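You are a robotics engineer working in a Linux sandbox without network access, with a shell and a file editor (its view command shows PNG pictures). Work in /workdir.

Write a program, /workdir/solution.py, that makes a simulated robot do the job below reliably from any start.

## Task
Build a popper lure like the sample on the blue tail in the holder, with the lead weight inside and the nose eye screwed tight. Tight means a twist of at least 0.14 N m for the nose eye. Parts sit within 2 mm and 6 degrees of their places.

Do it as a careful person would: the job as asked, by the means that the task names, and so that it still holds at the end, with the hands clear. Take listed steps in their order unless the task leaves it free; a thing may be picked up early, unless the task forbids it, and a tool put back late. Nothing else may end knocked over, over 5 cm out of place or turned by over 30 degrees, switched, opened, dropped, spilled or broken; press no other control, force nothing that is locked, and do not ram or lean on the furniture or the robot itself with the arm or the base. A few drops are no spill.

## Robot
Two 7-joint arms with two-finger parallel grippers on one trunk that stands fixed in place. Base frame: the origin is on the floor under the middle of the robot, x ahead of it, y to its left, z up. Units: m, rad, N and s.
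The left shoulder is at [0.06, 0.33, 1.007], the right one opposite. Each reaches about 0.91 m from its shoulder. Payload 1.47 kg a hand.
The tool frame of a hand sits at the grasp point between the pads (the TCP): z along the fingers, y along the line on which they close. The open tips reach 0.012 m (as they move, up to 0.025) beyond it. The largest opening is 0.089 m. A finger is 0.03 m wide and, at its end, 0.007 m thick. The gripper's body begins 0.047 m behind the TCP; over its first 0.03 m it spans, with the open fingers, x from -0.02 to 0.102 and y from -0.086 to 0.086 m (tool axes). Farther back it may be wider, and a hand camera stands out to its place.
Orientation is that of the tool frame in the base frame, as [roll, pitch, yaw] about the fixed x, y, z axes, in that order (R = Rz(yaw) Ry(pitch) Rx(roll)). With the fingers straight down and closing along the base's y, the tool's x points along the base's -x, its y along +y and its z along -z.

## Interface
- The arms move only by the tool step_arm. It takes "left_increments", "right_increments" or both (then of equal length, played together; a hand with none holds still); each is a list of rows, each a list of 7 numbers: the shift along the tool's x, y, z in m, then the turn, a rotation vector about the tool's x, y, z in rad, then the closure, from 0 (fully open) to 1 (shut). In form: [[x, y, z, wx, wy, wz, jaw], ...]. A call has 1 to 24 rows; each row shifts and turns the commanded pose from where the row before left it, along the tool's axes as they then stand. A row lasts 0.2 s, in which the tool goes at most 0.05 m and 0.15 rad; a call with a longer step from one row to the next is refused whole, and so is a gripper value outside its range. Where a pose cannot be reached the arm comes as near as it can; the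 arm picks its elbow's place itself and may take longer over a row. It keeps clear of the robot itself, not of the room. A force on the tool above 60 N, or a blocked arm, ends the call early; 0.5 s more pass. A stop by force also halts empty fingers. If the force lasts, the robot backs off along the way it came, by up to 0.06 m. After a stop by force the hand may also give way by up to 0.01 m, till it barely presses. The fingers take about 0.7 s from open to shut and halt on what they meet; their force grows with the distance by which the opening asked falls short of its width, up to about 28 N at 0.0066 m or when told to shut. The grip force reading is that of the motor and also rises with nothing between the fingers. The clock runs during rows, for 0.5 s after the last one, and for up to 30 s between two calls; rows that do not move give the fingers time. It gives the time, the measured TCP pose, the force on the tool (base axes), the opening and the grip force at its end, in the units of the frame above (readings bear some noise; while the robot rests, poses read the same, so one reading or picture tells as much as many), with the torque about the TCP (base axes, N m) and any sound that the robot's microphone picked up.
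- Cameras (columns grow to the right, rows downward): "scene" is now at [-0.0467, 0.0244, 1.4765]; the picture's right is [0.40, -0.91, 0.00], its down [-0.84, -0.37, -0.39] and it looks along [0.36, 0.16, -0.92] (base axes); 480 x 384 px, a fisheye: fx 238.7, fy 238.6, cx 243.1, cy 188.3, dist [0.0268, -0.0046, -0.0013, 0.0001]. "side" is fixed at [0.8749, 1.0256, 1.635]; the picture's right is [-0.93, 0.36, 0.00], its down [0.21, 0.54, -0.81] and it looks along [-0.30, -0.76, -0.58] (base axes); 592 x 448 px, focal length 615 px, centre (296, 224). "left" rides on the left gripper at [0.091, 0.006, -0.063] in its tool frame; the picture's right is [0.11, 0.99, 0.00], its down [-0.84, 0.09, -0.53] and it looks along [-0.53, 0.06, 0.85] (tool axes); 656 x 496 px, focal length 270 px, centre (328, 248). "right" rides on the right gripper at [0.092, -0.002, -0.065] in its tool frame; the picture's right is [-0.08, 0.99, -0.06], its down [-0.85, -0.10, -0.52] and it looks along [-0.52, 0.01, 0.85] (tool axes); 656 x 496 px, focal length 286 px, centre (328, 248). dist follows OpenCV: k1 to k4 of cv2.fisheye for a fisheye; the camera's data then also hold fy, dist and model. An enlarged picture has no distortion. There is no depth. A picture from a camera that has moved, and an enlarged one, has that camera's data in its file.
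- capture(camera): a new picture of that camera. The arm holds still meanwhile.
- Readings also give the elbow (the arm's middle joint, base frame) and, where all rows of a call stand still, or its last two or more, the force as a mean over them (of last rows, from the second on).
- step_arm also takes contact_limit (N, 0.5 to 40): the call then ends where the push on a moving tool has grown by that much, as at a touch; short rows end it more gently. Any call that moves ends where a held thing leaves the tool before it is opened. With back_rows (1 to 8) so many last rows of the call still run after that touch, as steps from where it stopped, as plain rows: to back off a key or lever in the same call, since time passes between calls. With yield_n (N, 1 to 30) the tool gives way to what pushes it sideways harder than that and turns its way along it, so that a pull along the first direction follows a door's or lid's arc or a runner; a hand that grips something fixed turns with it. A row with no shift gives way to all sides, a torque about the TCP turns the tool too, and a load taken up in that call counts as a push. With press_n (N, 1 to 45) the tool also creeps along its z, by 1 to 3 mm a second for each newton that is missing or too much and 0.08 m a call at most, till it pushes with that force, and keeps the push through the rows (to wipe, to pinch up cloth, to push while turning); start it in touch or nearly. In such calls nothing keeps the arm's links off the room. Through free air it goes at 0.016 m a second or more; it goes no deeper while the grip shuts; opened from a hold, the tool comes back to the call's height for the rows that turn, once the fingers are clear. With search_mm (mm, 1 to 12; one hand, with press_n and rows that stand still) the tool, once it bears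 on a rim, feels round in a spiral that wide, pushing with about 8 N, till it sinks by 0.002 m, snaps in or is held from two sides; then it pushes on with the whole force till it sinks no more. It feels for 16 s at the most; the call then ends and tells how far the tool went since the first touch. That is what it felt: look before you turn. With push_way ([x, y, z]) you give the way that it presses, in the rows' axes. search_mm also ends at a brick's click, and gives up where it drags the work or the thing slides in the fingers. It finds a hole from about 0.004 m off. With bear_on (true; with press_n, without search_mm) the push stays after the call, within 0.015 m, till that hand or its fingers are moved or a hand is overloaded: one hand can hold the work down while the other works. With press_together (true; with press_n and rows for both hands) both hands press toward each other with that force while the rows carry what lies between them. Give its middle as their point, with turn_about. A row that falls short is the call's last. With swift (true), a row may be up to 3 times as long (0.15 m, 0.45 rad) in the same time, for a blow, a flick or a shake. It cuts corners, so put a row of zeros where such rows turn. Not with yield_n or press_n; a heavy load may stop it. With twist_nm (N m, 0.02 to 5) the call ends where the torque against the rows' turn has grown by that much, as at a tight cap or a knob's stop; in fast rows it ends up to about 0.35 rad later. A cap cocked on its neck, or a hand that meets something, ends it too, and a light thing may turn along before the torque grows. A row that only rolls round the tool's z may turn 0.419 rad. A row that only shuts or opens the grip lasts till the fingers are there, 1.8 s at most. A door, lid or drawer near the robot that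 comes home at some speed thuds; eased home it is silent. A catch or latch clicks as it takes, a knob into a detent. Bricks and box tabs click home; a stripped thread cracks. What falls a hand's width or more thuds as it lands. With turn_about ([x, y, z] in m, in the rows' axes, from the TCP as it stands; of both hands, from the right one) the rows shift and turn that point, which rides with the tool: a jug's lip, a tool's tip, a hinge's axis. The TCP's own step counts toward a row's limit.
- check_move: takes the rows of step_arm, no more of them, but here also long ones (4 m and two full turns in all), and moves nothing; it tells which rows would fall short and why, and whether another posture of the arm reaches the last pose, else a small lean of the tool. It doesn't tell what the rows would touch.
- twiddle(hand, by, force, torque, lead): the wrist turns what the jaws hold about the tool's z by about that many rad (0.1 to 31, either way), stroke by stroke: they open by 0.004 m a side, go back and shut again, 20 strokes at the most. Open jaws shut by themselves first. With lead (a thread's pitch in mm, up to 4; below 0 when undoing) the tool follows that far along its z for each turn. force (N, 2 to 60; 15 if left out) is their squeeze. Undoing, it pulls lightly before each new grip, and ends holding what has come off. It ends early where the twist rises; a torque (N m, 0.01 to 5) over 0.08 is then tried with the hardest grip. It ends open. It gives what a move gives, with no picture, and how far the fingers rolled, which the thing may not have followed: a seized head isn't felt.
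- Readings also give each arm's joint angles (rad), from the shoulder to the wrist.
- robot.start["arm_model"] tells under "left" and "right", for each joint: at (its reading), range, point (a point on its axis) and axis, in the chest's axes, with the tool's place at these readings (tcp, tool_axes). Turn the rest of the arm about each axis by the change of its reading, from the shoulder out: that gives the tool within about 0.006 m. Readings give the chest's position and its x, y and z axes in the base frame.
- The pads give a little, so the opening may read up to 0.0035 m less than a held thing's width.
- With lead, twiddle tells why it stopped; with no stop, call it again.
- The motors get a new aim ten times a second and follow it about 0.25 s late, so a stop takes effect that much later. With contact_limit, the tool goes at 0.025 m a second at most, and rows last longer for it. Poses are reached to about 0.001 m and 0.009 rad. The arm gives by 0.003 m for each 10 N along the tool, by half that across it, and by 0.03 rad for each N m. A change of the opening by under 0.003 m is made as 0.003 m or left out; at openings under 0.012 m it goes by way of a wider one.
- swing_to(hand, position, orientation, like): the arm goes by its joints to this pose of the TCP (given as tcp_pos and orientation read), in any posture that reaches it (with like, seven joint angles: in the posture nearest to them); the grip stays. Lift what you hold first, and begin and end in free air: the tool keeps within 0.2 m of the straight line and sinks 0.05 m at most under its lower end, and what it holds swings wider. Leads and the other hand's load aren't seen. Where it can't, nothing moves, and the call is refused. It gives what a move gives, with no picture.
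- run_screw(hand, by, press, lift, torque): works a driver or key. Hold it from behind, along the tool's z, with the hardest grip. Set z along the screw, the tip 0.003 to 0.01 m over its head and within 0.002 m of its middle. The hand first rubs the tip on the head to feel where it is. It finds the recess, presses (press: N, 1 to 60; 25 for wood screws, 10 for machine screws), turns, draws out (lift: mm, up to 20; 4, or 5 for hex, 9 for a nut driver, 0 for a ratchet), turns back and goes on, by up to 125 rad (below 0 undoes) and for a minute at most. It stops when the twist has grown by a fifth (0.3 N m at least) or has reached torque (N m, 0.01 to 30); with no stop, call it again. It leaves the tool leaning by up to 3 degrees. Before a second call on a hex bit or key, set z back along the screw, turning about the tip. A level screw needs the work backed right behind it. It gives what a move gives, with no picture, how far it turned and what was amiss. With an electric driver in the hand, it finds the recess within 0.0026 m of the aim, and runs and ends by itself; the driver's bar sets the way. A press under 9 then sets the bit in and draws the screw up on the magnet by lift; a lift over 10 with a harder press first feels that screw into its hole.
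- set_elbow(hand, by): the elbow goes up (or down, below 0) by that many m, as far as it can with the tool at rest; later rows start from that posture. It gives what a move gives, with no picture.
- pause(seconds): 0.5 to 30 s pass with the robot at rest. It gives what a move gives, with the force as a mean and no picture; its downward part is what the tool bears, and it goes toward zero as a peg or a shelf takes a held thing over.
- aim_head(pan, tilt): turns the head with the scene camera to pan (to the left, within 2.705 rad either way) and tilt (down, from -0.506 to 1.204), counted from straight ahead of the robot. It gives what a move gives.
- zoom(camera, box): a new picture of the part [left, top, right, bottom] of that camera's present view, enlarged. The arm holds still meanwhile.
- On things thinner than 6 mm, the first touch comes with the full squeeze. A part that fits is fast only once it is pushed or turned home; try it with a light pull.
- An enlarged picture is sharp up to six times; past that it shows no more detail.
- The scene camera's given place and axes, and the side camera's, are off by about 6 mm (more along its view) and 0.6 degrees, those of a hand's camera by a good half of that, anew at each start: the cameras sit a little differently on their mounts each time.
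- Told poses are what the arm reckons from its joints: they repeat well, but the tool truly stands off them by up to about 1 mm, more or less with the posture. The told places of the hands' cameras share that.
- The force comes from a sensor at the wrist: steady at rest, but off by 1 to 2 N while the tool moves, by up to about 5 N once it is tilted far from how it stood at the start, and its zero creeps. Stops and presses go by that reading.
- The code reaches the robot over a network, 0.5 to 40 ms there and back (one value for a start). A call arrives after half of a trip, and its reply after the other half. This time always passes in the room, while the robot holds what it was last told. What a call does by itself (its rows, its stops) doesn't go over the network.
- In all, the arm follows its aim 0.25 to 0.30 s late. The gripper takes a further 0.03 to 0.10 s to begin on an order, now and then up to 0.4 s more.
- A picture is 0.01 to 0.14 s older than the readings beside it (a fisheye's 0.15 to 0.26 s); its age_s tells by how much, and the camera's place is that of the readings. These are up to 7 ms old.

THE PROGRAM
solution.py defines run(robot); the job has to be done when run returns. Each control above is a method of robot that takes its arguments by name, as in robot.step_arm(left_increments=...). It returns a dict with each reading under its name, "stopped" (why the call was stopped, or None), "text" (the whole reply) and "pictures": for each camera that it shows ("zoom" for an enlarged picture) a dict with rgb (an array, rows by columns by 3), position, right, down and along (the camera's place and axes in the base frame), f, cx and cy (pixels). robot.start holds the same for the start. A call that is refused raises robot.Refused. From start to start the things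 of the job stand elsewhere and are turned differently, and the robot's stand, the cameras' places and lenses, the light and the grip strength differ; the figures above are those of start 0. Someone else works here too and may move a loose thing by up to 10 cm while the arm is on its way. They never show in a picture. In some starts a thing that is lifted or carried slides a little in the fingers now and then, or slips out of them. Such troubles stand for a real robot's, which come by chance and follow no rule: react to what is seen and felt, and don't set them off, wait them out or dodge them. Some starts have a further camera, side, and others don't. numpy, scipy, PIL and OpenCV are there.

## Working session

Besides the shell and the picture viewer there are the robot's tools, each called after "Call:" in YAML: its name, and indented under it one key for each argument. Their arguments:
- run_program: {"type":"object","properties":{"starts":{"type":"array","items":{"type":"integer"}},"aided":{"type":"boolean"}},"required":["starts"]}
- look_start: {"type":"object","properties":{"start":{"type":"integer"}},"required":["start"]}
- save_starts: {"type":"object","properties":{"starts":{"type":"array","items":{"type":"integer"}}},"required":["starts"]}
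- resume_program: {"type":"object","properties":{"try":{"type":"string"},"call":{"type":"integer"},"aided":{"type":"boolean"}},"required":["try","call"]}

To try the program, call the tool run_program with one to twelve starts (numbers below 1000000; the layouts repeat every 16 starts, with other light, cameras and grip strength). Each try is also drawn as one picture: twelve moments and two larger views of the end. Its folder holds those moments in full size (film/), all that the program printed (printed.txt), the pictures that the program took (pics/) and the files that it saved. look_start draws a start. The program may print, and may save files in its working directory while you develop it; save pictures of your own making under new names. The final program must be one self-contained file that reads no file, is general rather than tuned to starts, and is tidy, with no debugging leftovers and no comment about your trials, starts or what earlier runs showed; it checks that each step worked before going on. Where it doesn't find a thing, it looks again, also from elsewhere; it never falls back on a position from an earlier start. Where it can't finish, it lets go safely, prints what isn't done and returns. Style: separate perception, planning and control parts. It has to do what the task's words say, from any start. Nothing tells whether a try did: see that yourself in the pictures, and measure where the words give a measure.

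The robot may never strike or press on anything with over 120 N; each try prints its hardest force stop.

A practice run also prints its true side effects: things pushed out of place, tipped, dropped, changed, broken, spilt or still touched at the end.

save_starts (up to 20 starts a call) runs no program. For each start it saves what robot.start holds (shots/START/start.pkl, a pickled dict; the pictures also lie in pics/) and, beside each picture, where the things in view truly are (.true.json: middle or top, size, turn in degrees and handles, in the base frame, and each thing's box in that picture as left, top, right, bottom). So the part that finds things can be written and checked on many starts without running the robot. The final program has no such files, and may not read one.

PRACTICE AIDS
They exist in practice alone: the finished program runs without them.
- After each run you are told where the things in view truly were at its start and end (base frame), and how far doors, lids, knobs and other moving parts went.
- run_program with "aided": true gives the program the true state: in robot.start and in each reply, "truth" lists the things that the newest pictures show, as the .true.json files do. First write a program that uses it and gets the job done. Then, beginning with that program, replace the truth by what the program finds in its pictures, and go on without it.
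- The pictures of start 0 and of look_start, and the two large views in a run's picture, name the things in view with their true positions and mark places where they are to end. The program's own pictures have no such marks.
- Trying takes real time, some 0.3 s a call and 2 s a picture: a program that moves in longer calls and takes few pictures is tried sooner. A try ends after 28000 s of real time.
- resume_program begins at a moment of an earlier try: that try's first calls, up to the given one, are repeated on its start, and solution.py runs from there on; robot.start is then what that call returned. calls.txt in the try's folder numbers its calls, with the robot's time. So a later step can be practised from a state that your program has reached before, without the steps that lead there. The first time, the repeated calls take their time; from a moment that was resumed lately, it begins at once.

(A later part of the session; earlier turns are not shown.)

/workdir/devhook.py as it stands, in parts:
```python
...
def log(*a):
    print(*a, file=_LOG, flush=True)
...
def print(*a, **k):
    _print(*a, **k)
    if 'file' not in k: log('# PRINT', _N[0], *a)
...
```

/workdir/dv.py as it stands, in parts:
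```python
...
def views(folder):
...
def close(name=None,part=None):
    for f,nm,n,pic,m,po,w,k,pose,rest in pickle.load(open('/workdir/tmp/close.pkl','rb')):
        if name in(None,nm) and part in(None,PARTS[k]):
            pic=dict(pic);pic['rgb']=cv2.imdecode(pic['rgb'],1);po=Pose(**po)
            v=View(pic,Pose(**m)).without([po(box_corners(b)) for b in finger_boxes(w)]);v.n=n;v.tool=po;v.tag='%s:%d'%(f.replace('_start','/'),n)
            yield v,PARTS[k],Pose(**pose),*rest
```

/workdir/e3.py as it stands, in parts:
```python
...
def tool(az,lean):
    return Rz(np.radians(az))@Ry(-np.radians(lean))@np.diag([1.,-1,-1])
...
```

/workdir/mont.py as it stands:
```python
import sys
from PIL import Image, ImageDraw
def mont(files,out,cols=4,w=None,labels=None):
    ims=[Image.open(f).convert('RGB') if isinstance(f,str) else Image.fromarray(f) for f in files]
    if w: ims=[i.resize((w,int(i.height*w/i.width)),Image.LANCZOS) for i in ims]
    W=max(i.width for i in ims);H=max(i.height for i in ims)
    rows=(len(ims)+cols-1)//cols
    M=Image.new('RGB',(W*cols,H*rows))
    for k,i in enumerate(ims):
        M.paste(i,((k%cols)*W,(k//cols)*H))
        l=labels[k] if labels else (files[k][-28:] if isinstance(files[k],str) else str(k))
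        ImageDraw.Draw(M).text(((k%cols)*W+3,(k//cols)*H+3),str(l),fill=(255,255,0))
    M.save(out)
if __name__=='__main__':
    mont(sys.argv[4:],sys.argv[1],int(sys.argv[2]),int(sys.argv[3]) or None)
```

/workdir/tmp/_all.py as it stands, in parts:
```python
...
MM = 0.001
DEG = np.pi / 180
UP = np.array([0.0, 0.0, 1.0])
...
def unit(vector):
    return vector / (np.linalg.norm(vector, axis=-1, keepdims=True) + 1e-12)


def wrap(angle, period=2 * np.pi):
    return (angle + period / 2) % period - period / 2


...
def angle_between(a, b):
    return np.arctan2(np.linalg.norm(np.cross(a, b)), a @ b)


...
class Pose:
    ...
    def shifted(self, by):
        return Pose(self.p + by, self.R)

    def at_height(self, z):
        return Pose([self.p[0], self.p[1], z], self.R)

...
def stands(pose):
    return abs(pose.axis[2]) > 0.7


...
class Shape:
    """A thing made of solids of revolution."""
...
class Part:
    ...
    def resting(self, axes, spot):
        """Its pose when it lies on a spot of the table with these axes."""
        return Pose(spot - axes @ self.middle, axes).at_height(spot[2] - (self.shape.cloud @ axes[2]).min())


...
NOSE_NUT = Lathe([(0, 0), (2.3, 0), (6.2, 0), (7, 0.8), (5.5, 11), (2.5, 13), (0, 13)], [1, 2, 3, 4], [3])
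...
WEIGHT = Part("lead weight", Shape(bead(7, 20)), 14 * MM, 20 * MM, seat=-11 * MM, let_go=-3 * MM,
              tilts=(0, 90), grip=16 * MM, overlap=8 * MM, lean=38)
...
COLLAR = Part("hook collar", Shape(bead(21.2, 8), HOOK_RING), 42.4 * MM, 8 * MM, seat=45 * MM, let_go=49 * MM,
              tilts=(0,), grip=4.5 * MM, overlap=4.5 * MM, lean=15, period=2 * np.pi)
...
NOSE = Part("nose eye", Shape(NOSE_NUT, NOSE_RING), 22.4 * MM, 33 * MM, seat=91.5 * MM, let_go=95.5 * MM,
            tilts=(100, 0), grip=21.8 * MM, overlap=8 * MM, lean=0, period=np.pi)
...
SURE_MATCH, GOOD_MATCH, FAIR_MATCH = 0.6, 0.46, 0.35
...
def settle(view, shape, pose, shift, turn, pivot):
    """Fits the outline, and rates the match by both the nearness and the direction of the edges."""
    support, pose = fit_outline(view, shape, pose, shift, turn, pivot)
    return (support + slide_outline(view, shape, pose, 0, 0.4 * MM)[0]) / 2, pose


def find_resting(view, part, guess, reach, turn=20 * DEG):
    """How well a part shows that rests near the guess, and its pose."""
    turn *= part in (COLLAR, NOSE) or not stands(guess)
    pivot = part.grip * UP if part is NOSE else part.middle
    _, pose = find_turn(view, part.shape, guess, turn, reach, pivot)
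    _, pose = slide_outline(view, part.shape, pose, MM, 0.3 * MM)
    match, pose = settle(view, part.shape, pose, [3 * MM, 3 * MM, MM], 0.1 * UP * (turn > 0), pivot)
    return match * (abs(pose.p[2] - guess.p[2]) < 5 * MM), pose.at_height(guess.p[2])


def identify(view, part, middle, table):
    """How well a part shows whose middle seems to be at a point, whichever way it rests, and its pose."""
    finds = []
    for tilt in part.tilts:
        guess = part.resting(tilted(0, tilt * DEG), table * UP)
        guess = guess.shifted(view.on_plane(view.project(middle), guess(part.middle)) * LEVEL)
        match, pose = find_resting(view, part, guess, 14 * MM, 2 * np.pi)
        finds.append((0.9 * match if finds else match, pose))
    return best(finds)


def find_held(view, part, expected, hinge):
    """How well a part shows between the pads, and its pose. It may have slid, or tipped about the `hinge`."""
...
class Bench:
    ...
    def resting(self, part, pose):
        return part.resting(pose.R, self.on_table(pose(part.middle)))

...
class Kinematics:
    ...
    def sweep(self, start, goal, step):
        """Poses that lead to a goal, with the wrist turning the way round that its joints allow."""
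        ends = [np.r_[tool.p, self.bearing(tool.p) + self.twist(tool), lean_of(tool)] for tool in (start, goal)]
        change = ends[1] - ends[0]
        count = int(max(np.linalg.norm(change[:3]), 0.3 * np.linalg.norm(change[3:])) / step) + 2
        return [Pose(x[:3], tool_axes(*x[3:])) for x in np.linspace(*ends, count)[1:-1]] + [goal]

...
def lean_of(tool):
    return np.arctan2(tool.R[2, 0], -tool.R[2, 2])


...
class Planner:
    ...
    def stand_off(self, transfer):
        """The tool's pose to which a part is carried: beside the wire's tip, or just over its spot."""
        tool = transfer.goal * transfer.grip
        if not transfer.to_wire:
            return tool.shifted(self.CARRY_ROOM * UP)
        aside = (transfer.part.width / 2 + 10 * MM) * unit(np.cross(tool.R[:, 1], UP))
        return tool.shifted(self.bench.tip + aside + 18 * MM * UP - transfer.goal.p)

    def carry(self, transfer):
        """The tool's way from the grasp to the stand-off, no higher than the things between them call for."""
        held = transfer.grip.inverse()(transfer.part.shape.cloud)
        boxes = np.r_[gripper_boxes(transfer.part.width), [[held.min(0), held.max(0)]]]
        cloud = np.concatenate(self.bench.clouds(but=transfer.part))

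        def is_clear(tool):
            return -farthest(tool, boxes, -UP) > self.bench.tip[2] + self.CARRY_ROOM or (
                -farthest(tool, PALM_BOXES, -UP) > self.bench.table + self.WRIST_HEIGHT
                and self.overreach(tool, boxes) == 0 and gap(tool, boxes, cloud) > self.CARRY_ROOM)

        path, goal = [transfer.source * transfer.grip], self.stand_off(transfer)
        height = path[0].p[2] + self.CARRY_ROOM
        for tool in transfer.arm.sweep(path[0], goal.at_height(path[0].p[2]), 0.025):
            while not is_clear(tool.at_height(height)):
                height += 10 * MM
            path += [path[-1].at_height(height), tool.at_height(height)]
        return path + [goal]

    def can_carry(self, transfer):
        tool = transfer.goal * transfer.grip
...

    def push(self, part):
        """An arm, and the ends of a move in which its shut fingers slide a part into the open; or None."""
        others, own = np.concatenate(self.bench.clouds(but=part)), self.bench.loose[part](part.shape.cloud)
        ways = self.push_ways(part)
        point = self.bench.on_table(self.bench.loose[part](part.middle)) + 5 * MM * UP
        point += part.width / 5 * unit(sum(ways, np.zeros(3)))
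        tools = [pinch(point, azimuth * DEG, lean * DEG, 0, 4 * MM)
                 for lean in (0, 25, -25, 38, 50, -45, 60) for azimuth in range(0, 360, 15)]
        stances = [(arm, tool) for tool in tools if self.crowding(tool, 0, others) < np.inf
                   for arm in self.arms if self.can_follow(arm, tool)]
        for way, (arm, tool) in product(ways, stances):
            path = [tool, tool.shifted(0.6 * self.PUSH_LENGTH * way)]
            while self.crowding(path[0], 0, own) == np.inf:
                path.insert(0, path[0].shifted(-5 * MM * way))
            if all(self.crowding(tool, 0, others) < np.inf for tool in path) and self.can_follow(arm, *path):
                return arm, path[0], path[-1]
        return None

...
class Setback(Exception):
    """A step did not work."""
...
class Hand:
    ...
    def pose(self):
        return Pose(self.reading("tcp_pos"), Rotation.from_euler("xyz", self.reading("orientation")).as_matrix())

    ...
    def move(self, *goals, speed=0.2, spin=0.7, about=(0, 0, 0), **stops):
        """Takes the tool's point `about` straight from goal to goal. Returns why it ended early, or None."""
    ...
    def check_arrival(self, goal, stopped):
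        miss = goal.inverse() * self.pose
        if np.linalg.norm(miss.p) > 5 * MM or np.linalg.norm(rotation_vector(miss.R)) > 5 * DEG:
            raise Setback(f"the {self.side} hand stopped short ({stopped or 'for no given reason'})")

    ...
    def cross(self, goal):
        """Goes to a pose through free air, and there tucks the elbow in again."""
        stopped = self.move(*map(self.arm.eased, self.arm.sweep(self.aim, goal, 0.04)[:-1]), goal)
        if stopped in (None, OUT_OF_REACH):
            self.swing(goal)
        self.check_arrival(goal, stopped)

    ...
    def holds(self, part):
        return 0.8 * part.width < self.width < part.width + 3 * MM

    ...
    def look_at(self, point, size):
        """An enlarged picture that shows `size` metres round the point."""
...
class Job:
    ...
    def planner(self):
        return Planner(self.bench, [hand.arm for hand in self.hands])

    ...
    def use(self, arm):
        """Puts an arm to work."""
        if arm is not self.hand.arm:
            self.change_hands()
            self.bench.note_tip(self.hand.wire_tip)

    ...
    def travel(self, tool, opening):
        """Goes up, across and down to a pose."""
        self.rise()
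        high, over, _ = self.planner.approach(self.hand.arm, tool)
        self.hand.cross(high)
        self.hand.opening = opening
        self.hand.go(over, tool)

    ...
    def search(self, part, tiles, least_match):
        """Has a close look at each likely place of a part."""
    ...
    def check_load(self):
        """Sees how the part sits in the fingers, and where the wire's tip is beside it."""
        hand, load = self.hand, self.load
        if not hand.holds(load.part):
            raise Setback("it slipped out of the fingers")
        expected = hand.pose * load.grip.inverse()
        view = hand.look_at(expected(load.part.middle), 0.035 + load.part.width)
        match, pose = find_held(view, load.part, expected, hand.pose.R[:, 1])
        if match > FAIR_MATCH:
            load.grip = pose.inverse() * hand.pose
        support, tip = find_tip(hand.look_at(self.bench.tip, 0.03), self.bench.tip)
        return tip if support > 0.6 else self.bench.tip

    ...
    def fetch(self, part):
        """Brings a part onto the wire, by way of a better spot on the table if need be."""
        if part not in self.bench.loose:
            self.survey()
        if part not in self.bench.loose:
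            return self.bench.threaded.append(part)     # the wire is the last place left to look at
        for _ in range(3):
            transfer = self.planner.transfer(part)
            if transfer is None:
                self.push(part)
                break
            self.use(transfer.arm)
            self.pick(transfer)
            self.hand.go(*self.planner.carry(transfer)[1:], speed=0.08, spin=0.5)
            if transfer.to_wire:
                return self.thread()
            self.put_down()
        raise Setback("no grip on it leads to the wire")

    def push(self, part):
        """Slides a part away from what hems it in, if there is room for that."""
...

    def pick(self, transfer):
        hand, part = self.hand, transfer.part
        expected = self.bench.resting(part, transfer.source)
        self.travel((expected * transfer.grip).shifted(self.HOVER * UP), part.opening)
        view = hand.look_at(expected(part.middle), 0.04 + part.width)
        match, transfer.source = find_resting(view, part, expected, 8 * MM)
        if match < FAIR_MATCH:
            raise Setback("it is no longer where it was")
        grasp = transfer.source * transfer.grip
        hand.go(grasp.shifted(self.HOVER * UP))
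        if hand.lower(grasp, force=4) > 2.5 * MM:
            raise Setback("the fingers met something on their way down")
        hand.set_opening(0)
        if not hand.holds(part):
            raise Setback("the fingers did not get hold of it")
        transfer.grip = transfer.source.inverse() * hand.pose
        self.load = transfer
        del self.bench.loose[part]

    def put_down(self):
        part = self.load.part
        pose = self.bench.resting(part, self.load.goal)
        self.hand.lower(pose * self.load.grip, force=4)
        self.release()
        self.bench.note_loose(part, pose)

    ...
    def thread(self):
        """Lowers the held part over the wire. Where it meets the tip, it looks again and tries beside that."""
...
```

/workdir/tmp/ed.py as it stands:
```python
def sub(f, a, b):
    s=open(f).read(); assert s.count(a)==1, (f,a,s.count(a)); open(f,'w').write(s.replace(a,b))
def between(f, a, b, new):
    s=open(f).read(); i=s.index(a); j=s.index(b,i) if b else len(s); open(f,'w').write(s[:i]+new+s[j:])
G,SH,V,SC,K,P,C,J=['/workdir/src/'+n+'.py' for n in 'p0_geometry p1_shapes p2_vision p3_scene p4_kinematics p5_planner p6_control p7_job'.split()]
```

```bash
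cd /workdir && cat > tmp/a3.py <<'EOF'
from dv import *
NUT=Shape(NOSE_NUT)
for v,p,g,reach in close('find_resting',NOSE):
    m,po=find_resting(v,p,g,reach);m2,po2=find_resting(v,p,g,reach,2*np.pi)
    print(v.tag,'%.2f %.2f dyaw %.0f %.0f nut %.2f %.2f'%(m,m2,wrap(po.yaw-g.yaw)/DEG,wrap(po2.yaw-g.yaw)/DEG,settle(v,NUT,po,.2*MM,0,(0,0,0))[0],settle(v,NUT,po2,.2*MM,0,(0,0,0))[0]),end=' | ')
print()
for v,p,g,h in close('find_held',NOSE):
    m,po=find_held(v,p,g,h)
    print(v.tag,'%.2f tilt %.0f nut %.2f'%(m,angle_between(po.axis,g.axis)/DEG,settle(v,NUT,po,.2*MM,0,(0,0,0))[0]),end=' | ')
EOF
PYTHONPATH=$PYTHONPATH:. OMP_NUM_THREADS=1 timeout 570 python3 tmp/a3.py
```

```text
023/144:281 0.59 0.59 dyaw 5 5 nut 0.33 0.33 | 023/144:293 0.71 0.71 dyaw -4 -4 nut 0.42 0.42 | 023/145:212 0.73 0.73 dyaw 0 0 nut 0.31 0.31 | 023/146:355 0.71 0.71 dyaw -0 -0 nut 0.28 0.28 | 023/146:376 0.64 0.64 dyaw -0 -0 nut 0.48 0.48 | 023/146:391 0.68 0.68 dyaw 1 1 nut 0.50 0.50 | 023/146:410 0.68 0.68 dyaw 1 1 nut 0.52 0.52 | 023/146:429 0.68 0.68 dyaw -1 -1 nut 0.49 0.49 | 023/147:220 0.71 0.71 dyaw 0 0 nut 0.42 0.42 | 023/148:274 0.67 0.67 dyaw 2 2 nut 0.35 0.35 | 023/149:262 0.71 0.71 dyaw -0 -0 nut 0.13 0.13 | 023/149:276 0.65 0.65 dyaw 1 1 nut 0.08 0.08 | 023/150:238 0.60 0.60 dyaw -4 -4 nut 0.39 0.39 | 023/150:251 0.69 0.69 dyaw -4 -4 nut 0.46 0.46 | 023/151:235 0.71 0.71 dyaw -4 -4 nut 0.16 0.16 | 023/152:266 0.68 0.68 dyaw -1 -1 nut 0.53 0.53 | 023/152:282 0.70 0.70 dyaw -0 -0 nut 0.44 0.44 | 023/157:265 0.65 0.65 dyaw -0 -0 nut 0.55 0.55 | 023/157:289 0.59 0.59 dyaw -0 -0 nut 0.55 0.55 | 023/157:302 0.69 0.69 dyaw -0 -0 nut 0.41 0.41 | 025/153:241 0.73 0.73 dyaw -0 -0 nut 0.17 0.17 | 025/154:293 0.64 0.64 dyaw -0 -0 nut 0.48 0.48 | 025/154:329 0.40 0.61 dyaw -9 -60 nut 0.08 0.36 |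 025/154:341 0.56 0.65 dyaw -11 -43 nut 0.06 0.55 | 025/155:265 0.59 0.59 dyaw -0 -0 nut 0.42 0.42 | 025/155:277 0.69 0.69 dyaw -0 -0 nut 0.40 0.40 | 025/156:301 0.66 0.66 dyaw -0 -0 nut 0.46 0.46 | 025/156:318 0.68 0.68 dyaw -0 -0 nut 0.23 0.23 | 025/158:256 0.73 0.73 dyaw -0 -0 nut 0.38 0.38 | 025/159:258 0.61 0.61 dyaw -0 -0 nut 0.12 0.12 | 025/159:270 0.65 0.65 dyaw -3 -3 nut 0.14 0.14 | 025/160:241 0.61 0.61 dyaw -0 -0 nut 0.43 0.43 | 025/160:254 0.72 0.72 dyaw 1 1 nut 0.36 0.36 | 025/161:242 0.72 0.72 dyaw -0 -0 nut 0.21 0.21 | 025/162:250 0.72 0.72 dyaw -1 -1 nut 0.42 0.42 | 025/162:288 0.56 0.56 dyaw 0 0 nut 0.58 0.58 | 025/162:302 0.68 0.68 dyaw 0 0 nut 0.31 0.31 | 025/163:242 0.68 0.68 dyaw 0 0 nut 0.37 0.37 | 025/164:401 0.69 0.69 dyaw -0 -0 nut 0.43 0.43 | 025/164:422 0.70 0.70 dyaw 4 4 nut 0.43 0.43 | 025/166:271 0.70 0.70 dyaw 0 0 nut 0.37 0.37 | 
023/144:300 0.61 tilt 2 nut 0.56 | 023/145:219 0.70 tilt 1 nut 0.58 | 023/146:436 0.68 tilt 1 nut 0.52 | 023/147:227 0.58 tilt 2 nut 0.22 | 023/148:282 0.60 tilt 2 nut 0.55 | 023/149:283 0.63 tilt 2 nut 0.52 | 023/150:258 0.71 tilt 1 nut 0.62 | 023/151:242 0.64 tilt 1 nut 0.61 | 023/152:289 0.67 tilt 1 nut 0.56 | 023/157:310 0.65 tilt 0 nut 0.63 | 025/153:248 0.62 tilt 1 nut 0.60 | 025/154:348 0.52 tilt 1 nut 0.13 | 025/155:284 0.72 tilt 1 nut 0.62 | 025/156:325 0.67 tilt 0 nut 0.54 | 025/158:263 0.67 tilt 0 nut 0.54 | 025/159:277 0.63 tilt 0 nut 0.57 | 025/160:261 0.68 tilt 1 nut 0.53 | 025/161:249 0.69 tilt 1 nut 0.52 | 025/162:309 0.66 tilt 1 nut 0.55 | 025/162:315 0.69 tilt 0 nut 0.55 | 025/162:321 0.69 tilt 0 nut 0.56 | 025/163:249 0.63 tilt 1 nut 0.56 | 025/164:430 0.63 tilt 2 nut 0.55 | 025/166:279 0.68 tilt 1 nut 0.56 | 
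```

```bash
cd /workdir && awk '/^# 250 /{f=1} /^332 /{f=0} f' runs/025_start162/log.txt | grep -v "^   J" | grep -v " pause \| zoom \|find_resting.*6.283\|swing" | cut -c1-215
```

```text
# 250 find_resting v250 nose eye P([582.9  60.7 809. ] yaw-30.4 tilt100.0) 0.008 => [0.717, P([583.5  60.1 809. ] yaw-31.2 tilt100.0)] 0.1s
251 t338.7 step_ l 1 rows [ 0.2 -0.5  0.   0.   0.  13.5]  -> p [568.6  34.3 881.3] F [-0.1, 0.5, -0.1] T [-0.09, -0.02, 0.01] w34.0 g 0.0  
252 t341.4 step_ l 11 rows [ 0.  0. 55.  0.  0.  0.] {'contact_limit': 4} -> p [567.8  34.4 825.9] F [-0.3, 0.0, 0.9] T [-0.08, 0.0, -0.01] w33.5 g 0.0  
# 252 lower => 0.000 0.0s
253 t342.7 step_ l 2 rows [0. 0. 0. 0. 0. 0.]  -> p [567.9  34.4 826.4] F [0.8, 0.1, 1.2] T [-0.07, -0.01, 0.01] w22.4 g 28.1  
254 t348.1 step_ l 24 rows [  51.6  -60.9  -62.2  349.6 1113.9 -566.4]  -> p [629.   23.2 916.5] F [-1.1, -0.1, -3.3] T [-0.43, -0.16, 0.16] w22.4 g 28.2  
255 t349.4 step_ l 19 rows [ 95.4 -30.2 -27.7 383.1 628.3 -57.9]  -> p [631.6  23.  981.5] F [-1.2, -0.2, -3.2] T [-0.44, -0.17, 0.17] w0.0 g 22.5 stopped in row 5 (left hand): the held thing left the tool; the comm
# PRINT 255 Setback with the nose eye: the left hand stopped short (stopped in row 5 (left hand): the held thing left the tool; the commanded pose is now the measured one).
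256 t350.7 step_ l 2 rows [0. 0. 0. 0. 0. 0.]  -> p [631.6  23.  981.6] F [-1.1, -0.5, -3.3] T [-0.44, -0.16, 0.16] w34.0 g 0.0  
257 t351.6 step_ l 2 rows [ 57.3  -0.1 -25.5   0.    0.    0. ]  -> p [ 631.2   23.7 1043.6] F [-1.1, -0.4, -3.4] T [-0.46, -0.17, 0.15] w34.0 g 0.0  
258 t353.1 step_ l 4 rows [  23.6   -0.1  -16.9   -1.5 -541.1   -1.8]  -> p [ 631.8   23.4 1073.4] F [-0.4, -0.1, -1.6] T [-0.14, -0.08, 0.03] w34.0 g 0.0  
259 t355.8 step_ l 11 rows [   51.1   144.     -1.9   797.3     0.  -1138.5]  -> p [ 556.5 -120.3 1104.5] F [-0.5, 0.2, 0.7] T [-0.03, 0.0, 0.0] w34.0 g 0.0  
261 capture {'camera': 'left'}
# 261 find_sample v261 P([686.3 -20.8 874.4] yaw-88.4 tilt0.0) => P([787.7   6.5 831. ] yaw-1.0 tilt90.0) 0.5s
# 266 identify v266 nose eye [639.3  -7.4 806.1] 0.801 => [0.688, P([629.3   5.4 809. ] yaw38.1 tilt100.0)] 0.6s
# 266 transfer  nose eye => None 0.1s
267 t363.3 step_ l 3 rows [ 43.8 -84.4  68.3   0.    0.    0. ]  -> p [ 631.1  -37.3 1073.4] F [-0.5, 0.2, 0.9] T [-0.05, 0.01, -0.02] w88.3 g 0.1  
268 t366.4 step_ l 9 rows [-161.3    0.   101.8    0.   436.3    0. ]  -> p [631.3 -36.4 881.7] F [-1.1, -0.2, 0.7] T [0.0, 0.0, 0.03] w0.0 g 23.1  
269 t369.1 step_ l 11 rows [-47.7   0.   27.5   0.    0.    0. ] {'contact_limit': 4} -> p [631.4 -36.3 827.1] F [-1.4, -0.1, 0.9] T [-0.02, 0.0, 0.01] w0.0 g 22.9  
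# 269 lower => 0.000 0.0s
270 t372.2 step_ l 13 rows [ -8.1 -60.9 -14.1   0.    0.    0. ] {'contact_limit': 4} -> p [615.2  24.8 827.3] F [-1.5, -0.2, 0.9] T [0.0, 0.0, 0.03] w0.0 g 22.3  
271 t373.9 step_ l 6 rows [ 189.4    0.  -109.4    0.     0.     0. ]  -> p [ 614.9   25.4 1046. ] F [-1.2, 0.0, 0.7] T [-0.02, -0.01, 0.0] w0.0 g 22.6  
272 t375.2 step_ l 4 rows [  21.6    0.   -17.7    0.  -436.3    0. ]  -> p [ 615.1   25.1 1072.8] F [-0.5, 0.0, 0.8] T [-0.03, 0.0, 0.0] w0.0 g 22.7  
# PRINT 272 Setback with the nose eye: no grip on it leads to the wire.
273 t376.5 step_ l 2 rows [0. 0. 0. 0. 0. 0.]  -> p [ 615.2   24.9 1074.2] F [-0.7, 0.2, 0.8] T [-0.04, -0.02, -0.01] w34.0 g 0.0  
274 t378.1 step_ l 5 rows [   9.4 -156.8  -31.     0.     0.     0. ]  -> p [ 604.9  180.7 1104.3] F [-0.6, -0.3, 0.7] T [0.02, -0.01, 0.03] w34.0 g 0.1  
276 t380.0 step_ l 2 rows [-39.8 -17.9 -27.9   0.    0.    0. ]  -> p [ 556.3  199.6 1103.9] F [-0.8, 0.1, 0.6] T [-0.03, -0.04, -0.01] w88.3 g 0.0  
278 capture {'camera': 'left'}
# 278 find_sample v278 P([686.3 -20.8 874.4] yaw-88.4 tilt0.0) => P([787.6   7.1 830.4] yaw-0.9 tilt90.0) 0.5s
# 283 identify v283 nose eye [636.8  41.9 806.1] 0.801 => [0.707, P([625.6  53.3 809. ] yaw43.7 tilt100.0)] 0.6s
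# 283 transfer  nose eye => T(L P([641.1  37.1 829.9] yaw133.7 tilt155.0) -> P([ 583.  -165.1  829.9] yaw103.7 tilt155.0) wire=False) 0.8s
284 t386.5 step_ l 2 rows [39.8 17.9 27.9  0.   0.   0. ]  -> p [ 605.1  181.9 1104.9] F [-0.3, 0.2, 1.4] T [-0.04, 0.07, -0.01] w88.3 g 0.0  
285 t391.1 step_ l 20 rows [  -95.7    75.5    36.6   194.3 -1046.  -2220.3]  -> p [ 640.4   37.8 1073.7] F [-0.3, -0.2, -0.5] T [-0.02, -0.07, 0.02] w88.3 g 0.3  
286 t392.8 step_ l 6 rows [ 79.6   0.  170.8   0.    0.    0. ]  -> p [641.4  36.6 885.9] F [-0.4, -0.2, -0.2] T [-0.01, -0.07, 0.03] w34.3 g 0.0  
# 288 find_resting v288 nose eye P([625.6  53.3 809. ] yaw43.7 tilt100.0) 0.008 => [0.560, P([625.2  52.7 809. ] yaw43.8 tilt100.0)] 0.1s
289 t394.7 step_ l 1 rows [-0.2 -0.6  0.1 -0.6  0.  -1.4]  -> p [640.9  36.8 885.1] F [-0.3, 0.2, -0.3] T [-0.06, -0.05, 0.0] w34.3 g 0.1  
290 t397.4 step_ l 11 rows [23.3  0.  49.9  0.   0.   0. ] {'contact_limit': 4} -> p [640.4  36.6 830.1] F [-0.2, 0.3, -0.4] T [-0.08, -0.04, 0.0] w34.3 g 0.1  
# 290 lower => 0.000 0.0s
291 t398.5 step_ l 2 rows [0. 0. 0. 0. 0. 0.]  -> p [640.3  36.5 830.4] F [-0.5, -0.2, 0.1] T [-0.07, -0.05, 0.0] w22.4 g 28.0  
292 t403.9 step_ l 24 rows [-154.  -107.6 -121.7  148.9   -1.7  318.1]  -> p [ 602.4  -96.7 1005.9] F [-0.2, 0.5, -0.9] T [-0.12, -0.06, 0.01] w22.4 g 28.2  
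293 t407.6 step_ l 16 rows [ 16.4 -40.4 168.9  74.6   0.  158.3]  -> p [ 582.1 -165.1  846.6] F [-0.4, -0.2, -0.9] T [-0.05, -0.06, 0.02] w22.4 g 27.6  
294 t408.7 step_ l 3 rows [ 6.4  0.  13.6  0.   0.   0. ] {'contact_limit': 4} -> p [ 582.2 -164.9  831. ] F [-0.2, 0.0, -1.2] T [-0.09, -0.04, 0.02] w22.4 g 28.3  
# 294 lower => 0.000 0.0s
295 t409.8 step_ l 2 rows [0. 0. 0. 0. 0. 0.]  -> p [ 582.2 -164.9  831. ] F [-0.3, 0.0, -1.0] T [-0.08, -0.06, 0.02] w34.0 g 0.1  
# 295 transfer  nose eye => T(R P([ 584.6 -171.8  826.7] yaw-76.3 tilt180.0) -> P([663.8 -21.4 995.9] yaw-178.4 tilt80.0) wire=True) 0.3s
296 t412.0 step_ l 6 rows [ -92.4   -0.1 -197.4    0.     0.     0. ]  -> p [ 582.3 -164.  1048.3] F [-0.4, 0.3, -1.3] T [-0.13, -0.06, 0.01] w34.0 g 0.1  
297 t413.5 step_ l 1 rows [ -6.5  -3.5 -24.5  -0.4   0.    0.2]  -> p [ 577.9 -161.4 1073. ] F [-0.3, 0.3, -1.3] T [-0.15, -0.07, 0.02] w34.0 g 0.0  
298 t418.1 step_ l 16 rows [ 369.5 -308.4 -252.3  312.   524.7 1760.7]  -> p [ 559.7  429.3 1226.9] F [0.1, 0.3, -0.1] T [-0.06, 0.01, 0.0] w34.0 g 0.2  
299 t420.8 step_ r 11 rows [ -72.3 -133.7  156.7  -58.1  -87.2 1330.1]  -> p [ 584.9 -172.3 1067.3] F [-0.2, -0.2, 0.4] T [0.05, -0.02, -0.02] w88.8 g 0.0  
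300 t422.5 step_ r 6 rows [  0.    0.  187.1   0.    0.    0. ]  -> p [ 585.7 -171.9  880.5] F [0.1, 0.0, 0.3] T [0.03, 0.01, -0.02] w34.0 g 0.1  
# 302 find_resting v302 nose eye P([ 577.6 -143.2  808.4] yaw13.7 tilt100.0) 0.008 => [0.677, P([ 576.1 -142.7  808.4] yaw13.8 tilt100.0)] 0.1s
303 t424.3 step_ r 1 rows [-0.8  1.3  0.   0.   0.  -2. ]  -> p [ 583.3 -171.3  880.5] F [-0.2, -0.2, 0.3] T [0.05, -0.04, -0.02] w34.0 g 0.0  
304 t427.4 step_ r 11 rows [ 0.  0. 55.  0.  0.  0.] {'contact_limit': 4} -> p [ 583.9 -171.5  825.7] F [-0.3, 0.1, 0.6] T [-0.01, -0.02, -0.02] w34.0 g 0.2 stopped in row 11 (right hand): the force on the tool chan
# 304 lower => -0.000 0.0s
305 t428.6 step_ r 2 rows [0. 0. 0. 0. 0. 0.]  -> p [ 583.6 -171.5  826.4] F [-0.9, -0.2, 1.8] T [-0.01, 0.0, -0.02] w22.4 g 27.9  
306 t433.9 step_ r 24 rows [  -6.2  -83.1  -76.5  423.  1098.7 -696.5]  -> p [619.9 -77.1 901.3] F [-1.7, 0.4, 1.0] T [0.13, 0.04, -0.03] w22.4 g 28.0  
307 t438.4 step_ r 20 rows [111.9 -58.5 -25.2 490.2 646.2 -72.6]  -> p [ 640.7  -21.1 1017.7] F [-2.5, -0.1, 2.3] T [0.1, 0.44, -0.08] w22.4 g 28.1  
# 309 find_held v309 nose eye P([663.5 -20.8 991.4] yaw92.1 tilt0.4) [  38.3 -999.3    3.2] => [0.663, P([663.7 -20.3 991.7] yaw93.7 tilt0.8)] 0.4s
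# 310 find_tip v310 [685.8 -20.5 973.9] => [0.385, [689.6 -21.2 973.9]] 0.0s
311 t441.9 step_ r 3 rows [ -9.1  -0.6  19.9 -29.8 -11.6   2.6]  -> p [ 662.3  -19.8 1012.5] F [-2.4, 0.2, 2.5] T [0.11, 0.47, -0.1] w22.4 g 28.6  
312 t444.1 step_ r 7 rows [-16.3   0.2  -2.6   0.    0.    0. ] {'contact_limit': 3} -> p [662.3 -19.8 999.1] F [-2.3, 0.2, 3.2] T [0.11, 0.43, -0.1] w22.4 g 28.1 stopped in row 7 (right hand): the force on the tool
# 312 lower => 0.003 0.0s
313 t445.4 step_ r 4 rows [ 22.2   0.8 -17.3  -8.6  -4.7  -0.8]  -> p [ 640.6  -21.7 1018.6] F [-2.2, 0.4, 2.3] T [0.13, 0.44, -0.12] w22.4 g 28.1  
# 315 find_held v315 nose eye P([663.5 -21.5 992.2] yaw91.4 tilt0.3) [  -4.7 -999.9   -9.1] => [0.695, P([663.6 -21.5 991.8] yaw92.3 tilt0.5)] 0.4s
# 316 find_tip v316 [685.8 -20.5 973.9] => [0.462, [689.  -23.2 973.9]] 0.0s
317 t448.0 step_ r 3 rows [ -9.1  -1.   19.9 -18.7   1.3  -0.2]  -> p [ 661.5  -20.7 1011.9] F [-2.5, 0.1, 2.5] T [0.12, 0.48, -0.09] w22.4 g 27.8  
318 t450.2 step_ r 7 rows [-16.3   0.2  -2.7   0.    0.    0. ] {'contact_limit': 3} -> p [662.8 -20.5 998.4] F [-2.4, 0.1, 2.7] T [0.12, 0.51, -0.09] w22.4 g 27.7 stopped in row 7 (right hand): the force on the too
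# 318 lower => 0.002 0.0s
319 t451.5 step_ r 4 rows [ 23.2  -0.6 -17.9   4.3   5.3   4.1]  -> p [ 640.4  -19.5 1019.3] F [-2.2, 0.2, 2.6] T [0.12, 0.5, -0.09] w22.4 g 27.9  
# 321 find_held v321 nose eye P([663.6 -19.8 992.8] yaw91.7 tilt0.2) [ -16.4 -999.8  -12. ] => [0.685, P([663.8 -20.1 992.6] yaw91.6 tilt0.2)] 0.5s
# 322 find_tip v322 [685.8 -20.5 973.9] => [0.423, [687.7 -22.  973.9]] 0.0s
323 t454.3 step_ r 3 rows [-9.5 -0.1 21.3  0.2 -0.6  0.5]  -> p [ 663.7  -19.5 1012.9] F [-2.3, 0.1, 2.5] T [0.12, 0.48, -0.08] w22.4 g 27.6  
324 t456.2 step_ r 7 rows [-16.3   0.2  -2.6   0.    0.    0. ] {'contact_limit': 3} -> p [663.5 -19.8 996.6] F [-2.3, 0.1, 2.5] T [0.13, 0.47, -0.1] w22.4 g 28.2  
# 324 lower => 0.000 0.0s
325 t457.4 step_ r 2 rows [0. 0. 0. 0. 0. 0.]  -> p [663.5 -19.8 996.4] F [-2.3, 0.1, 2.8] T [0.12, 0.49, -0.08] w34.0 g 0.1  
326 t458.5 step_ r 3 rows [109.3  -1.4  17.8   0.    0.    0. ]  -> p [ 663.   -20.2 1107. ] F [-2.2, 0.2, 2.5] T [0.13, 0.46, -0.1] w34.0 g 0.2  
327 t460.6 step_ r 8 rows [    0.      0.      0.     -5.2 -1121.2   -12.2]  -> p [ 663.1  -19.7 1107.1] F [-0.9, 0.0, 1.1] T [0.06, -0.03, -0.04] w34.0 g 0.0  
328 t461.9 step_ r 3 rows [-93.4   1.6 -24.4   9.5   0.  -13.6]  -> p [ 572.4  -21.  1073. ] F [-0.8, -0.2, 0.7] T [0.09, -0.05, -0.02] w34.0 g 0.0  
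329 t464.1 step_ r 8 rows [-124.9    0.    48.4    0.   645.7    0.1]  -> p [572.2 -21.  937.9] F [-1.8, 0.0, 1.7] T [0.09, 0.17, -0.06] w88.3 g 0.1  
# 331 find_threaded v331 nose eye P([685.8 -20.5 965.4] yaw-88.4 tilt0.0) => [0.699, P([686.7 -20.2 968.9] yaw-88.3 tilt0.3)] 0.2s
```

```bash
cd /workdir && cat > tmp/a4.py <<'EOF'
import re,glob,collections
R=collections.defaultdict(list)
for f in sorted(glob.glob('runs/02[35]_start*')):
    L=[l for l in open(f+'/log.txt') if l.startswith('#')]
    for i,l in enumerate(L):
        m=re.match(r'# (\d+) find_held v\d+ (\w+ \w+).*=> \[([\d.]+)',l)
        if m:
            t=re.search(r'find_tip v\d+ \[(.*?)\] => \[([\d.]+), \[(.*?)\]',L[i+1]);lo=re.search(r'lower => (\S+)',L[i+2])
            d=[float(b)-float(a) for a,b in zip(t.group(1).split(),t.group(3).split())]
            R[m.group(2)].append('%s:%s h%s t%s d%.1f%s'%(f[-3:],m.group(1),m.group(3)[1:4],t.group(2)[:3],(d[0]**2+d[1]**2)**.5,'' if lo and float(lo.group(1))<.0015 else ' MISS'+(lo.group(1) if lo else '')))
for k,v in R.items():print(k,' | '.join(v))
EOF
python3 tmp/a4.py; cat > tmp/a1.py <<'EOF'
from dv import *
V=views('runs/025_start162');W=views('runs/025_start163')
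mont([V[309].rgb,V[310].rgb,W[249].rgb],'tmp/m.png',3,500)
EOF
PYTHONPATH=$PYTHONPATH:. OMP_NUM_THREADS=1 python3 tmp/a1.py
```

```text
lead weight 144:143 h.63 t1.0 d0.2 | 145:104 h.66 t1.0 d0.1 | 146:155 h.51 t0.0 d2.0 MISS0.011 | 146:161 h.64 t0.1 d2.6 | 147:99 h.64 t1.0 d0.1 | 148:145 h.59 t1.0 d0.1 | 149:124 h.66 t1.0 d0.3 | 150:99 h.63 t1.0 d0.1 | 151:114 h.61 t1.0 d0.2 | 152:99 h.65 t1.0 d0.3 | 157:121 h.66 t1.0 d0.2 | 153:101 h.54 t1.0 d0.4 | 154:167 h.60 t1.0 d0.2 | 155:121 h.67 t1.0 d0.2 | 156:100 h.62 t1.0 d0.1 | 158:116 h.64 t1.0 d0.1 | 159:113 h.60 t1.0 d0.3 | 160:101 h.61 t1.0 d0.1 | 161:101 h.67 t1.0 d0.2 | 162:100 h.51 t1.0 d0.1 | 163:101 h.67 t1.0 d0.2 | 164:155 h.58 t1.0 d0.0 | 166:109 h.55 t1.0 d0.3
white body 144:166 h.75 t1.0 d0.1 | 145:130 h.78 t1.0 d0.8 | 146:186 h.82 t1.0 d0.7 | 147:122 h.78 t1.0 d0.1 | 148:171 h.85 t1.0 d0.0 | 149:148 h.80 t1.0 d0.8 | 150:123 h.81 t1.0 d0.3 | 151:138 h.79 t1.0 d0.1 | 152:124 h.83 t1.0 d0.3 | 157:144 h.82 t1.0 d0.4 | 153:124 h.79 t1.0 d0.6 | 154:192 h.80 t1.0 d0.1 | 155:145 h.83 t1.0 d0.3 | 156:180 h.82 t1.0 d0.4 | 158:139 h.79 t1.0 d0.1 | 159:137 h.76 t1.0 d0.4 | 160:123 h.81 t1.0 d0.4 | 161:126 h.80 t0.7 d0.5 | 162:126 h.81 t1.0 d0.2 | 163:124 h.74 t1.0 d0.8 | 164:181 h.85 t0.3 d0.8 | 166:133 h.74 t1.0 d0.2
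hook collar 144:191 h.59 t0.9 d0.4 | 145:153 h.63 t0.6 d0.5 | 146:244 h.59 t1.0 d0.1 | 147:145 h.55 t0.9 d0.1 | 148:197 h.57 t0.8 d0.3 | 149:172 h.65 t0.9 d0.1 | 150:147 h.70 t1.0 d0.1 | 151:163 h.67 t0.9 d0.4 | 152:146 h.60 t0.9 d0.3 | 157:172 h.57 t1.0 d0.2 | 153:148 h.65 t1.0 d0.5 | 154:214 h.49 t1.0 d0.3 | 155:169 h.59 t1.0 d0.1 | 156:205 h.63 t0.9 d0.2 | 158:162 h.69 t0.9 d0.3 | 159:163 h.64 t1.0 d0.1 | 160:148 h.59 t0.9 d0.3 | 161:149 h.63 t0.6 d0.1 | 162:153 h.49 t1.0 d0.4 | 163:147 h.61 t0.9 d0.4 | 164:283 h.69 t1.0 d0.2 | 166:180 h.54 t0.8 d0.4
red head 144:247 h.71 t1.0 d0.5 | 145:177 h.70 t0.8 d0.3 | 146:302 h.72 t1.0 d0.1 | 147:185 h.70 t1.0 d0.4 | 148:237 h.67 t1.0 d0.2 | 149:229 h.70 t1.0 d0.3 | 150:203 h.70 t1.0 d0.2 | 151:201 h.69 t1.0 d0.2 | 152:216 h.68 t1.0 d0.1 | 157:228 h.68 t1.0 d0.1 | 153:206 h.61 t1.0 d0.2 | 154:256 h.80 t1.0 d0.2 | 155:229 h.73 t1.0 d0.1 | 156:264 h.72 t1.0 d0.3 | 158:220 h.71 t1.0 d0.2 | 159:224 h.64 t1.0 d0.6 | 160:206 h.69 t1.0 d0.5 | 161:206 h.72 t1.0 d0.1 | 162:196 h.71 t1.0 d0.2 | 163:189 h.70 t1.0 d0.2 | 164:346 h.71 t1.0 d0.2 | 166:237 h.68 t1.0 d0.1
nose eye 144:300 h.61 t0.1 d3.6 | 145:219 h.70 t0.3 d2.5 | 146:436 h.68 t0.3 d1.8 | 147:227 h.58 t0.4 d2.9 | 148:282 h.60 t0.2 d1.9 | 149:283 h.62 t0.0 d0.2 | 150:258 h.71 t0.2 d4.4 | 151:242 h.64 t0.4 d3.2 | 152:289 h.67 t0.2 d3.8 | 157:310 h.65 t0.3 d2.6 | 153:248 h.62 t0.1 d3.5 | 154:348 h.52 t1.0 d1.1 | 155:284 h.71 t0.3 d2.6 | 156:325 h.66 t0.1 d2.9 | 158:263 h.66 t0.2 d3.8 | 159:277 h.62 t0.3 d3.4 | 160:261 h.68 t0.1 d3.9 | 161:249 h.69 t0.3 d2.7 | 162:309 h.66 t0.3 d3.9 MISS0.003 | 162:315 h.69 t0.4 d4.2 MISS0.002 | 162:321 h.68 t0.4 d2.4 | 163:249 h.63 t0.3 d2.3 | 164:430 h.63 t0.1 d2.7 | 166:279 h.67 t0.4 d1.2
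```

View /workdir/tmp/m.png

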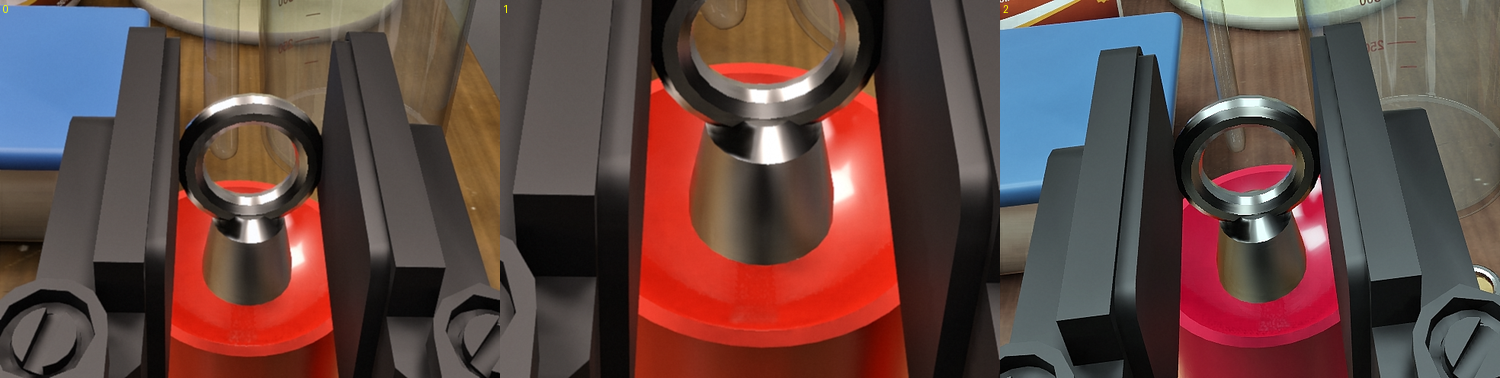

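```bash
cd /workdir && cat > tmp/a3.py <<'EOF'
from dv import *
for v,p,g,h in close('find_held'):
    m,po=find_held(v,p,g,h);d=(po(p.grip*UP)-g(p.grip*UP))@v.tool.R/MM;t=angle_between(po.axis,g.axis)/DEG
    if t>2.5 or np.linalg.norm(d)>1.5:print(v.tag,p.name,'%.2f tilt %.0f'%(m,t),d.round(1))
print('2pi')
for v,p,g,reach in close('find_resting'):
    if p is NOSE or (stands(g) and p is not COLLAR):continue
    m,po=find_resting(v,p,g,reach);m2,po2=find_resting(v,p,g,reach,2*np.pi)
    print(v.tag[4:],p.name[:4],'%.2f %.2f dyaw %.0f %.0f'%(m,m2,wrap(po.yaw-g.yaw)/DEG,wrap(po2.yaw-g.yaw)/DEG),end=' | ')
EOF
PYTHONPATH=$PYTHONPATH:. OMP_NUM_THREADS=1 timeout 570 python3 tmp/a3.py
```

```text
023/146:155 lead weight 0.52 tilt 4 [-6.   0.6  3.6]
023/146:161 lead weight 0.65 tilt 3 [ 3.9 -0.2 -3.8]
023/147:99 lead weight 0.64 tilt 1 [-3.8 -0.2  4.1]
023/149:124 lead weight 0.66 tilt 0 [-1.7  0.1  1.7]
023/149:148 white body 0.80 tilt 0 [-0.8  0.   1.5]
023/149:229 red head 0.70 tilt 0 [-1.2  0.4  1.3]
023/149:283 nose eye 0.63 tilt 2 [-0.1  0.8  2. ]
023/151:201 red head 0.69 tilt 0 [-0.9 -0.   1.2]
023/157:172 hook collar 0.58 tilt 1 [-0.   0.2  1.9]
025/153:101 lead weight 0.54 tilt 0 [-0.2  1.4  1.2]
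025/153:206 red head 0.62 tilt 0 [-0.5  0.3  1.5]
025/154:167 lead weight 0.61 tilt 5 [-2. -0.  1.]
025/155:229 red head 0.73 tilt 0 [-0.7  0.5  1.4]
025/159:113 lead weight 0.60 tilt 0 [-2.4 -0.1  3. ]
025/159:137 white body 0.77 tilt 0 [-2.2  0.4  1.7]
025/159:224 red head 0.64 tilt 0 [-0.2  0.6  2.4]
025/159:277 nose eye 0.63 tilt 0 [0.  0.4 2.5]
025/161:126 white body 0.81 tilt 0 [ 0.3 -0.1 -1.7]
025/161:149 hook collar 0.64 tilt 1 [ 1.6  0.6 -1.4]
025/162:100 lead weight 0.51 tilt 3 [-0.6 -0.2 -0.8]
2pi
144:184 hook 0.69 0.69 dyaw 0 0 | 145:147 hook 0.66 0.66 dyaw -0 -0 | 146:133 lead 0.60 0.61 dyaw 0 -180 | 146:148 lead 0.70 0.70 dyaw 0 0 | 146:207 hook 0.63 0.63 dyaw 1 1 | 146:238 hook 0.67 0.67 dyaw -0 -0 | 147:139 hook 0.70 0.70 dyaw -0 -0 | 148:190 hook 0.74 0.74 dyaw -0 -0 | 149:165 hook 0.64 0.64 dyaw 1 1 | 150:140 hook 0.62 0.62 dyaw -1 -1 | 151:156 hook 0.72 0.72 dyaw -0 -0 | 152:141 hook 0.65 0.65 dyaw -0 -0 | 157:165 hook 0.66 0.66 dyaw -1 -1 | 153:142 hook 0.74 0.74 dyaw -0 -0 | 154:209 hook 0.70 0.70 dyaw -0 -0 | 155:162 hook 0.71 0.71 dyaw -0 -0 | 156:198 hook 0.67 0.67 dyaw -1 -1 | 158:156 hook 0.72 0.72 dyaw 0 0 | 159:157 hook 0.79 0.79 dyaw 0 0 | 160:141 hook 0.67 0.67 dyaw -0 -0 | 161:143 hook 0.71 0.71 dyaw -1 -1 | 162:147 hook 0.69 0.69 dyaw -0 -0 | 163:141 hook 0.70 0.70 dyaw -1 -1 | 164:202 hook 0.68 0.68 dyaw -0 -0 | 164:239 hook 0.68 0.68 dyaw -0 -0 | 164:276 hook 0.67 0.67 dyaw -0 -0 | 166:150 hook 0.60 0.60 dyaw -0 -0 | 166:174 hook 0.62 0.62 dyaw 0 0 | 
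```

```bash
cd /workdir && cat > tmp/e41.py <<'EOF'
from ed import *
sub(SC, '''def find_resting(view, part, guess, reach, turn=20 * DEG):
    """How well a part shows that rests near the guess, and its pose."""
    turn *= part in (COLLAR, NOSE) or not stands(guess)
''', '''def find_resting(view, part, guess, reach):
    """How well a part shows that rests near the guess, whatever its turn about the vertical, and its pose."""
    turn = (np.pi if part is WEIGHT else 2 * np.pi) * (part in (COLLAR, NOSE) or not stands(guess))
''')
sub(SC, "find_resting(view, part, guess, 14 * MM, 2 * np.pi)", "find_resting(view, part, guess, 14 * MM)")
sub(P, '''        """The tool's pose to which a part is carried: beside the wire's tip, or just over its spot."""
''', '''        """The tool's pose to which a part is carried: just over its spot, or by the wire's tip but not hiding it."""
''')
sub(P, '''        aside = (transfer.part.width / 2 + 10 * MM) * unit(np.cross(tool.R[:, 1], UP))
''', '''        aside = (transfer.part.width / 2 + 10 * MM) * unit(np.cross(tool.R[:, 1], UP)) * (lean_of(tool) < 80 * DEG)
''')
between(P, "        height = path[0].p[2] + self.CARRY_ROOM\n", "        return path + [goal]", '''        for tool in transfer.arm.sweep(path[0], goal.at_height(path[0].p[2]), 0.025):
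            tool = tool.shifted(self.CARRY_ROOM * UP)
            while not is_clear(tool):
                tool = tool.shifted(10 * MM * UP)
            height = max(tool.p[2], path[-1].p[2])
            path += [path[-1].at_height(height), tool.at_height(height), tool]
''')
between(J, "        for _ in range(3):\n            transfer = self.planner", "    def push(self", '''        for _ in range(4):
            transfer = self.planner.transfer(part)
            if transfer is None:
                self.push(part)
                break
            self.use(transfer.arm)
            if self.hover(transfer):
                self.pick(transfer)
                self.carry()
                if transfer.to_wire:
                    return self.thread()
                self.put_down()
        raise Setback("no grip on it leads to the wire")

''')
between(J, "    def pick(self, transfer):", "        grasp = transfer.source * transfer.grip", '''    def hover(self, transfer):
        """Goes over a part and finds it anew. Returns whether it lies as the plan has it."""
        part = transfer.part
        expected = self.bench.resting(part, transfer.source)
        self.travel((expected * transfer.grip).shifted(self.HOVER * UP), part.opening)
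        view = self.hand.look_at(expected(part.middle), 0.04 + part.width)
        match, transfer.source = find_resting(view, part, expected, 8 * MM)
        if match < FAIR_MATCH:
            raise Setback("it is no longer where it was")
        self.bench.loose[part] = transfer.source
        return abs(wrap(transfer.source.yaw - expected.yaw)) < 12 * DEG

    def pick(self, transfer):
        hand, part = self.hand, transfer.part
''')
sub(J, '''    def put_down(self):
''', '''    def carry(self):
        path = self.planner.carry(self.load)
        stopped = self.hand.move(*path[1:], speed=0.08, spin=0.5)
        self.check_grip()
        self.hand.check_arrival(path[-1], stopped)

    def check_grip(self):
        if not self.hand.holds(self.load.part):
            raise Setback("it slipped out of the fingers")

    def put_down(self):
''')
sub(J, '''        hand, load = self.hand, self.load
        if not hand.holds(load.part):
            raise Setback("it slipped out of the fingers")
''', '''        self.check_grip()
        hand, load = self.hand, self.load
''')
EOF
PYTHONPATH=tmp python3 tmp/e41.py && for s in 154:98 156:x 164:x; do f=runs/025_start${s%:*}/log.txt; L=$(grep -n "PRINT.*did not get hold" $f | head -1 | cut -d: -f1); sed -n "$((L-14)),$((L+32))p" $f | grep "^#" | grep -v "6.283\|find_sample" | cut -c1-200; grep -m3 "identify" $f | cut -c1-10 >/dev/null; echo; done
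```

```text
# 95 find_resting v95 lead weight P([ 680.3 -239.2  800.2] yaw0.0 tilt0.0) 0.008 => [0.632, P([ 680.1 -239.7  800.2] yaw0.0 tilt0.0)] 0.1s
# 97 lower => 0.000 0.0s
# PRINT 98 Setback with the lead weight: the fingers did not get hold of it.
# 110 identify v110 red head [711.8  64.9 824.2] 0.800 => [0.890, P([711.9  65.3 800.2] yaw0.0 tilt0.0)] 0.4s
# 111 identify v111 white body [616.9 158.9 822.7] 0.800 => [0.966, P([617.1 158.9 800.2] yaw0.0 tilt0.0)] 0.3s
# 112 identify v112 hook collar [600.7 -32.7 804.2] 0.800 => [0.697, P([600.9 -33.  800.2] yaw-75.0 tilt0.0)] 0.4s

# 118 find_resting v118 white body P([594.  179.1 805.1] yaw0.0 tilt0.0) 0.008 => [0.945, P([593.7 180.  805.1] yaw0.0 tilt0.0)] 0.1s
# 120 lower => 0.000 0.0s
# PRINT 121 Setback with the white body: the fingers did not get hold of it.
# 132 identify v132 red head [607.3 122.5 829.1] 0.805 => [0.842, P([607.7 122.5 805.1] yaw0.0 tilt0.0)] 0.4s
# 133 identify v133 white body [ 587.3 -305.4  827.6] 0.805 => [0.423, P([ 563.9 -322.8  823.7] yaw100.0 tilt87.0)] 0.3s
# 134 identify v134 white body [ 466.  -311.8  827.6] 0.805 => [0.296, P([ 478.8 -325.5  823.7] yaw-95.1 tilt87.0)] 0.3s

# 93 find_resting v93 lead weight P([525.2 159.8 796.2] yaw0.0 tilt0.0) 0.008 => [0.630, P([525.7 160.6 796.2] yaw0.0 tilt0.0)] 0.1s
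# 95 lower => 0.000 0.0s
# PRINT 96 Setback with the lead weight: the fingers did not get hold of it.
# 108 identify v108 white body [563.   47.1 818.7] 0.796 => [0.276, P([564.2  48.7 796.2] yaw0.0 tilt0.0)] 0.4s
# 109 identify v109 white body [474.9 403.1 818.7] 0.796 => [0.229, P([475.8 402.3 796.2] yaw0.0 tilt0.0)] 0.4s
# 110 identify v110 white body [564.4 202.3 818.7] 0.796 => [0.185, P([565.3 202.1 796.2] yaw0.0 tilt0.0)] 0.3s
```

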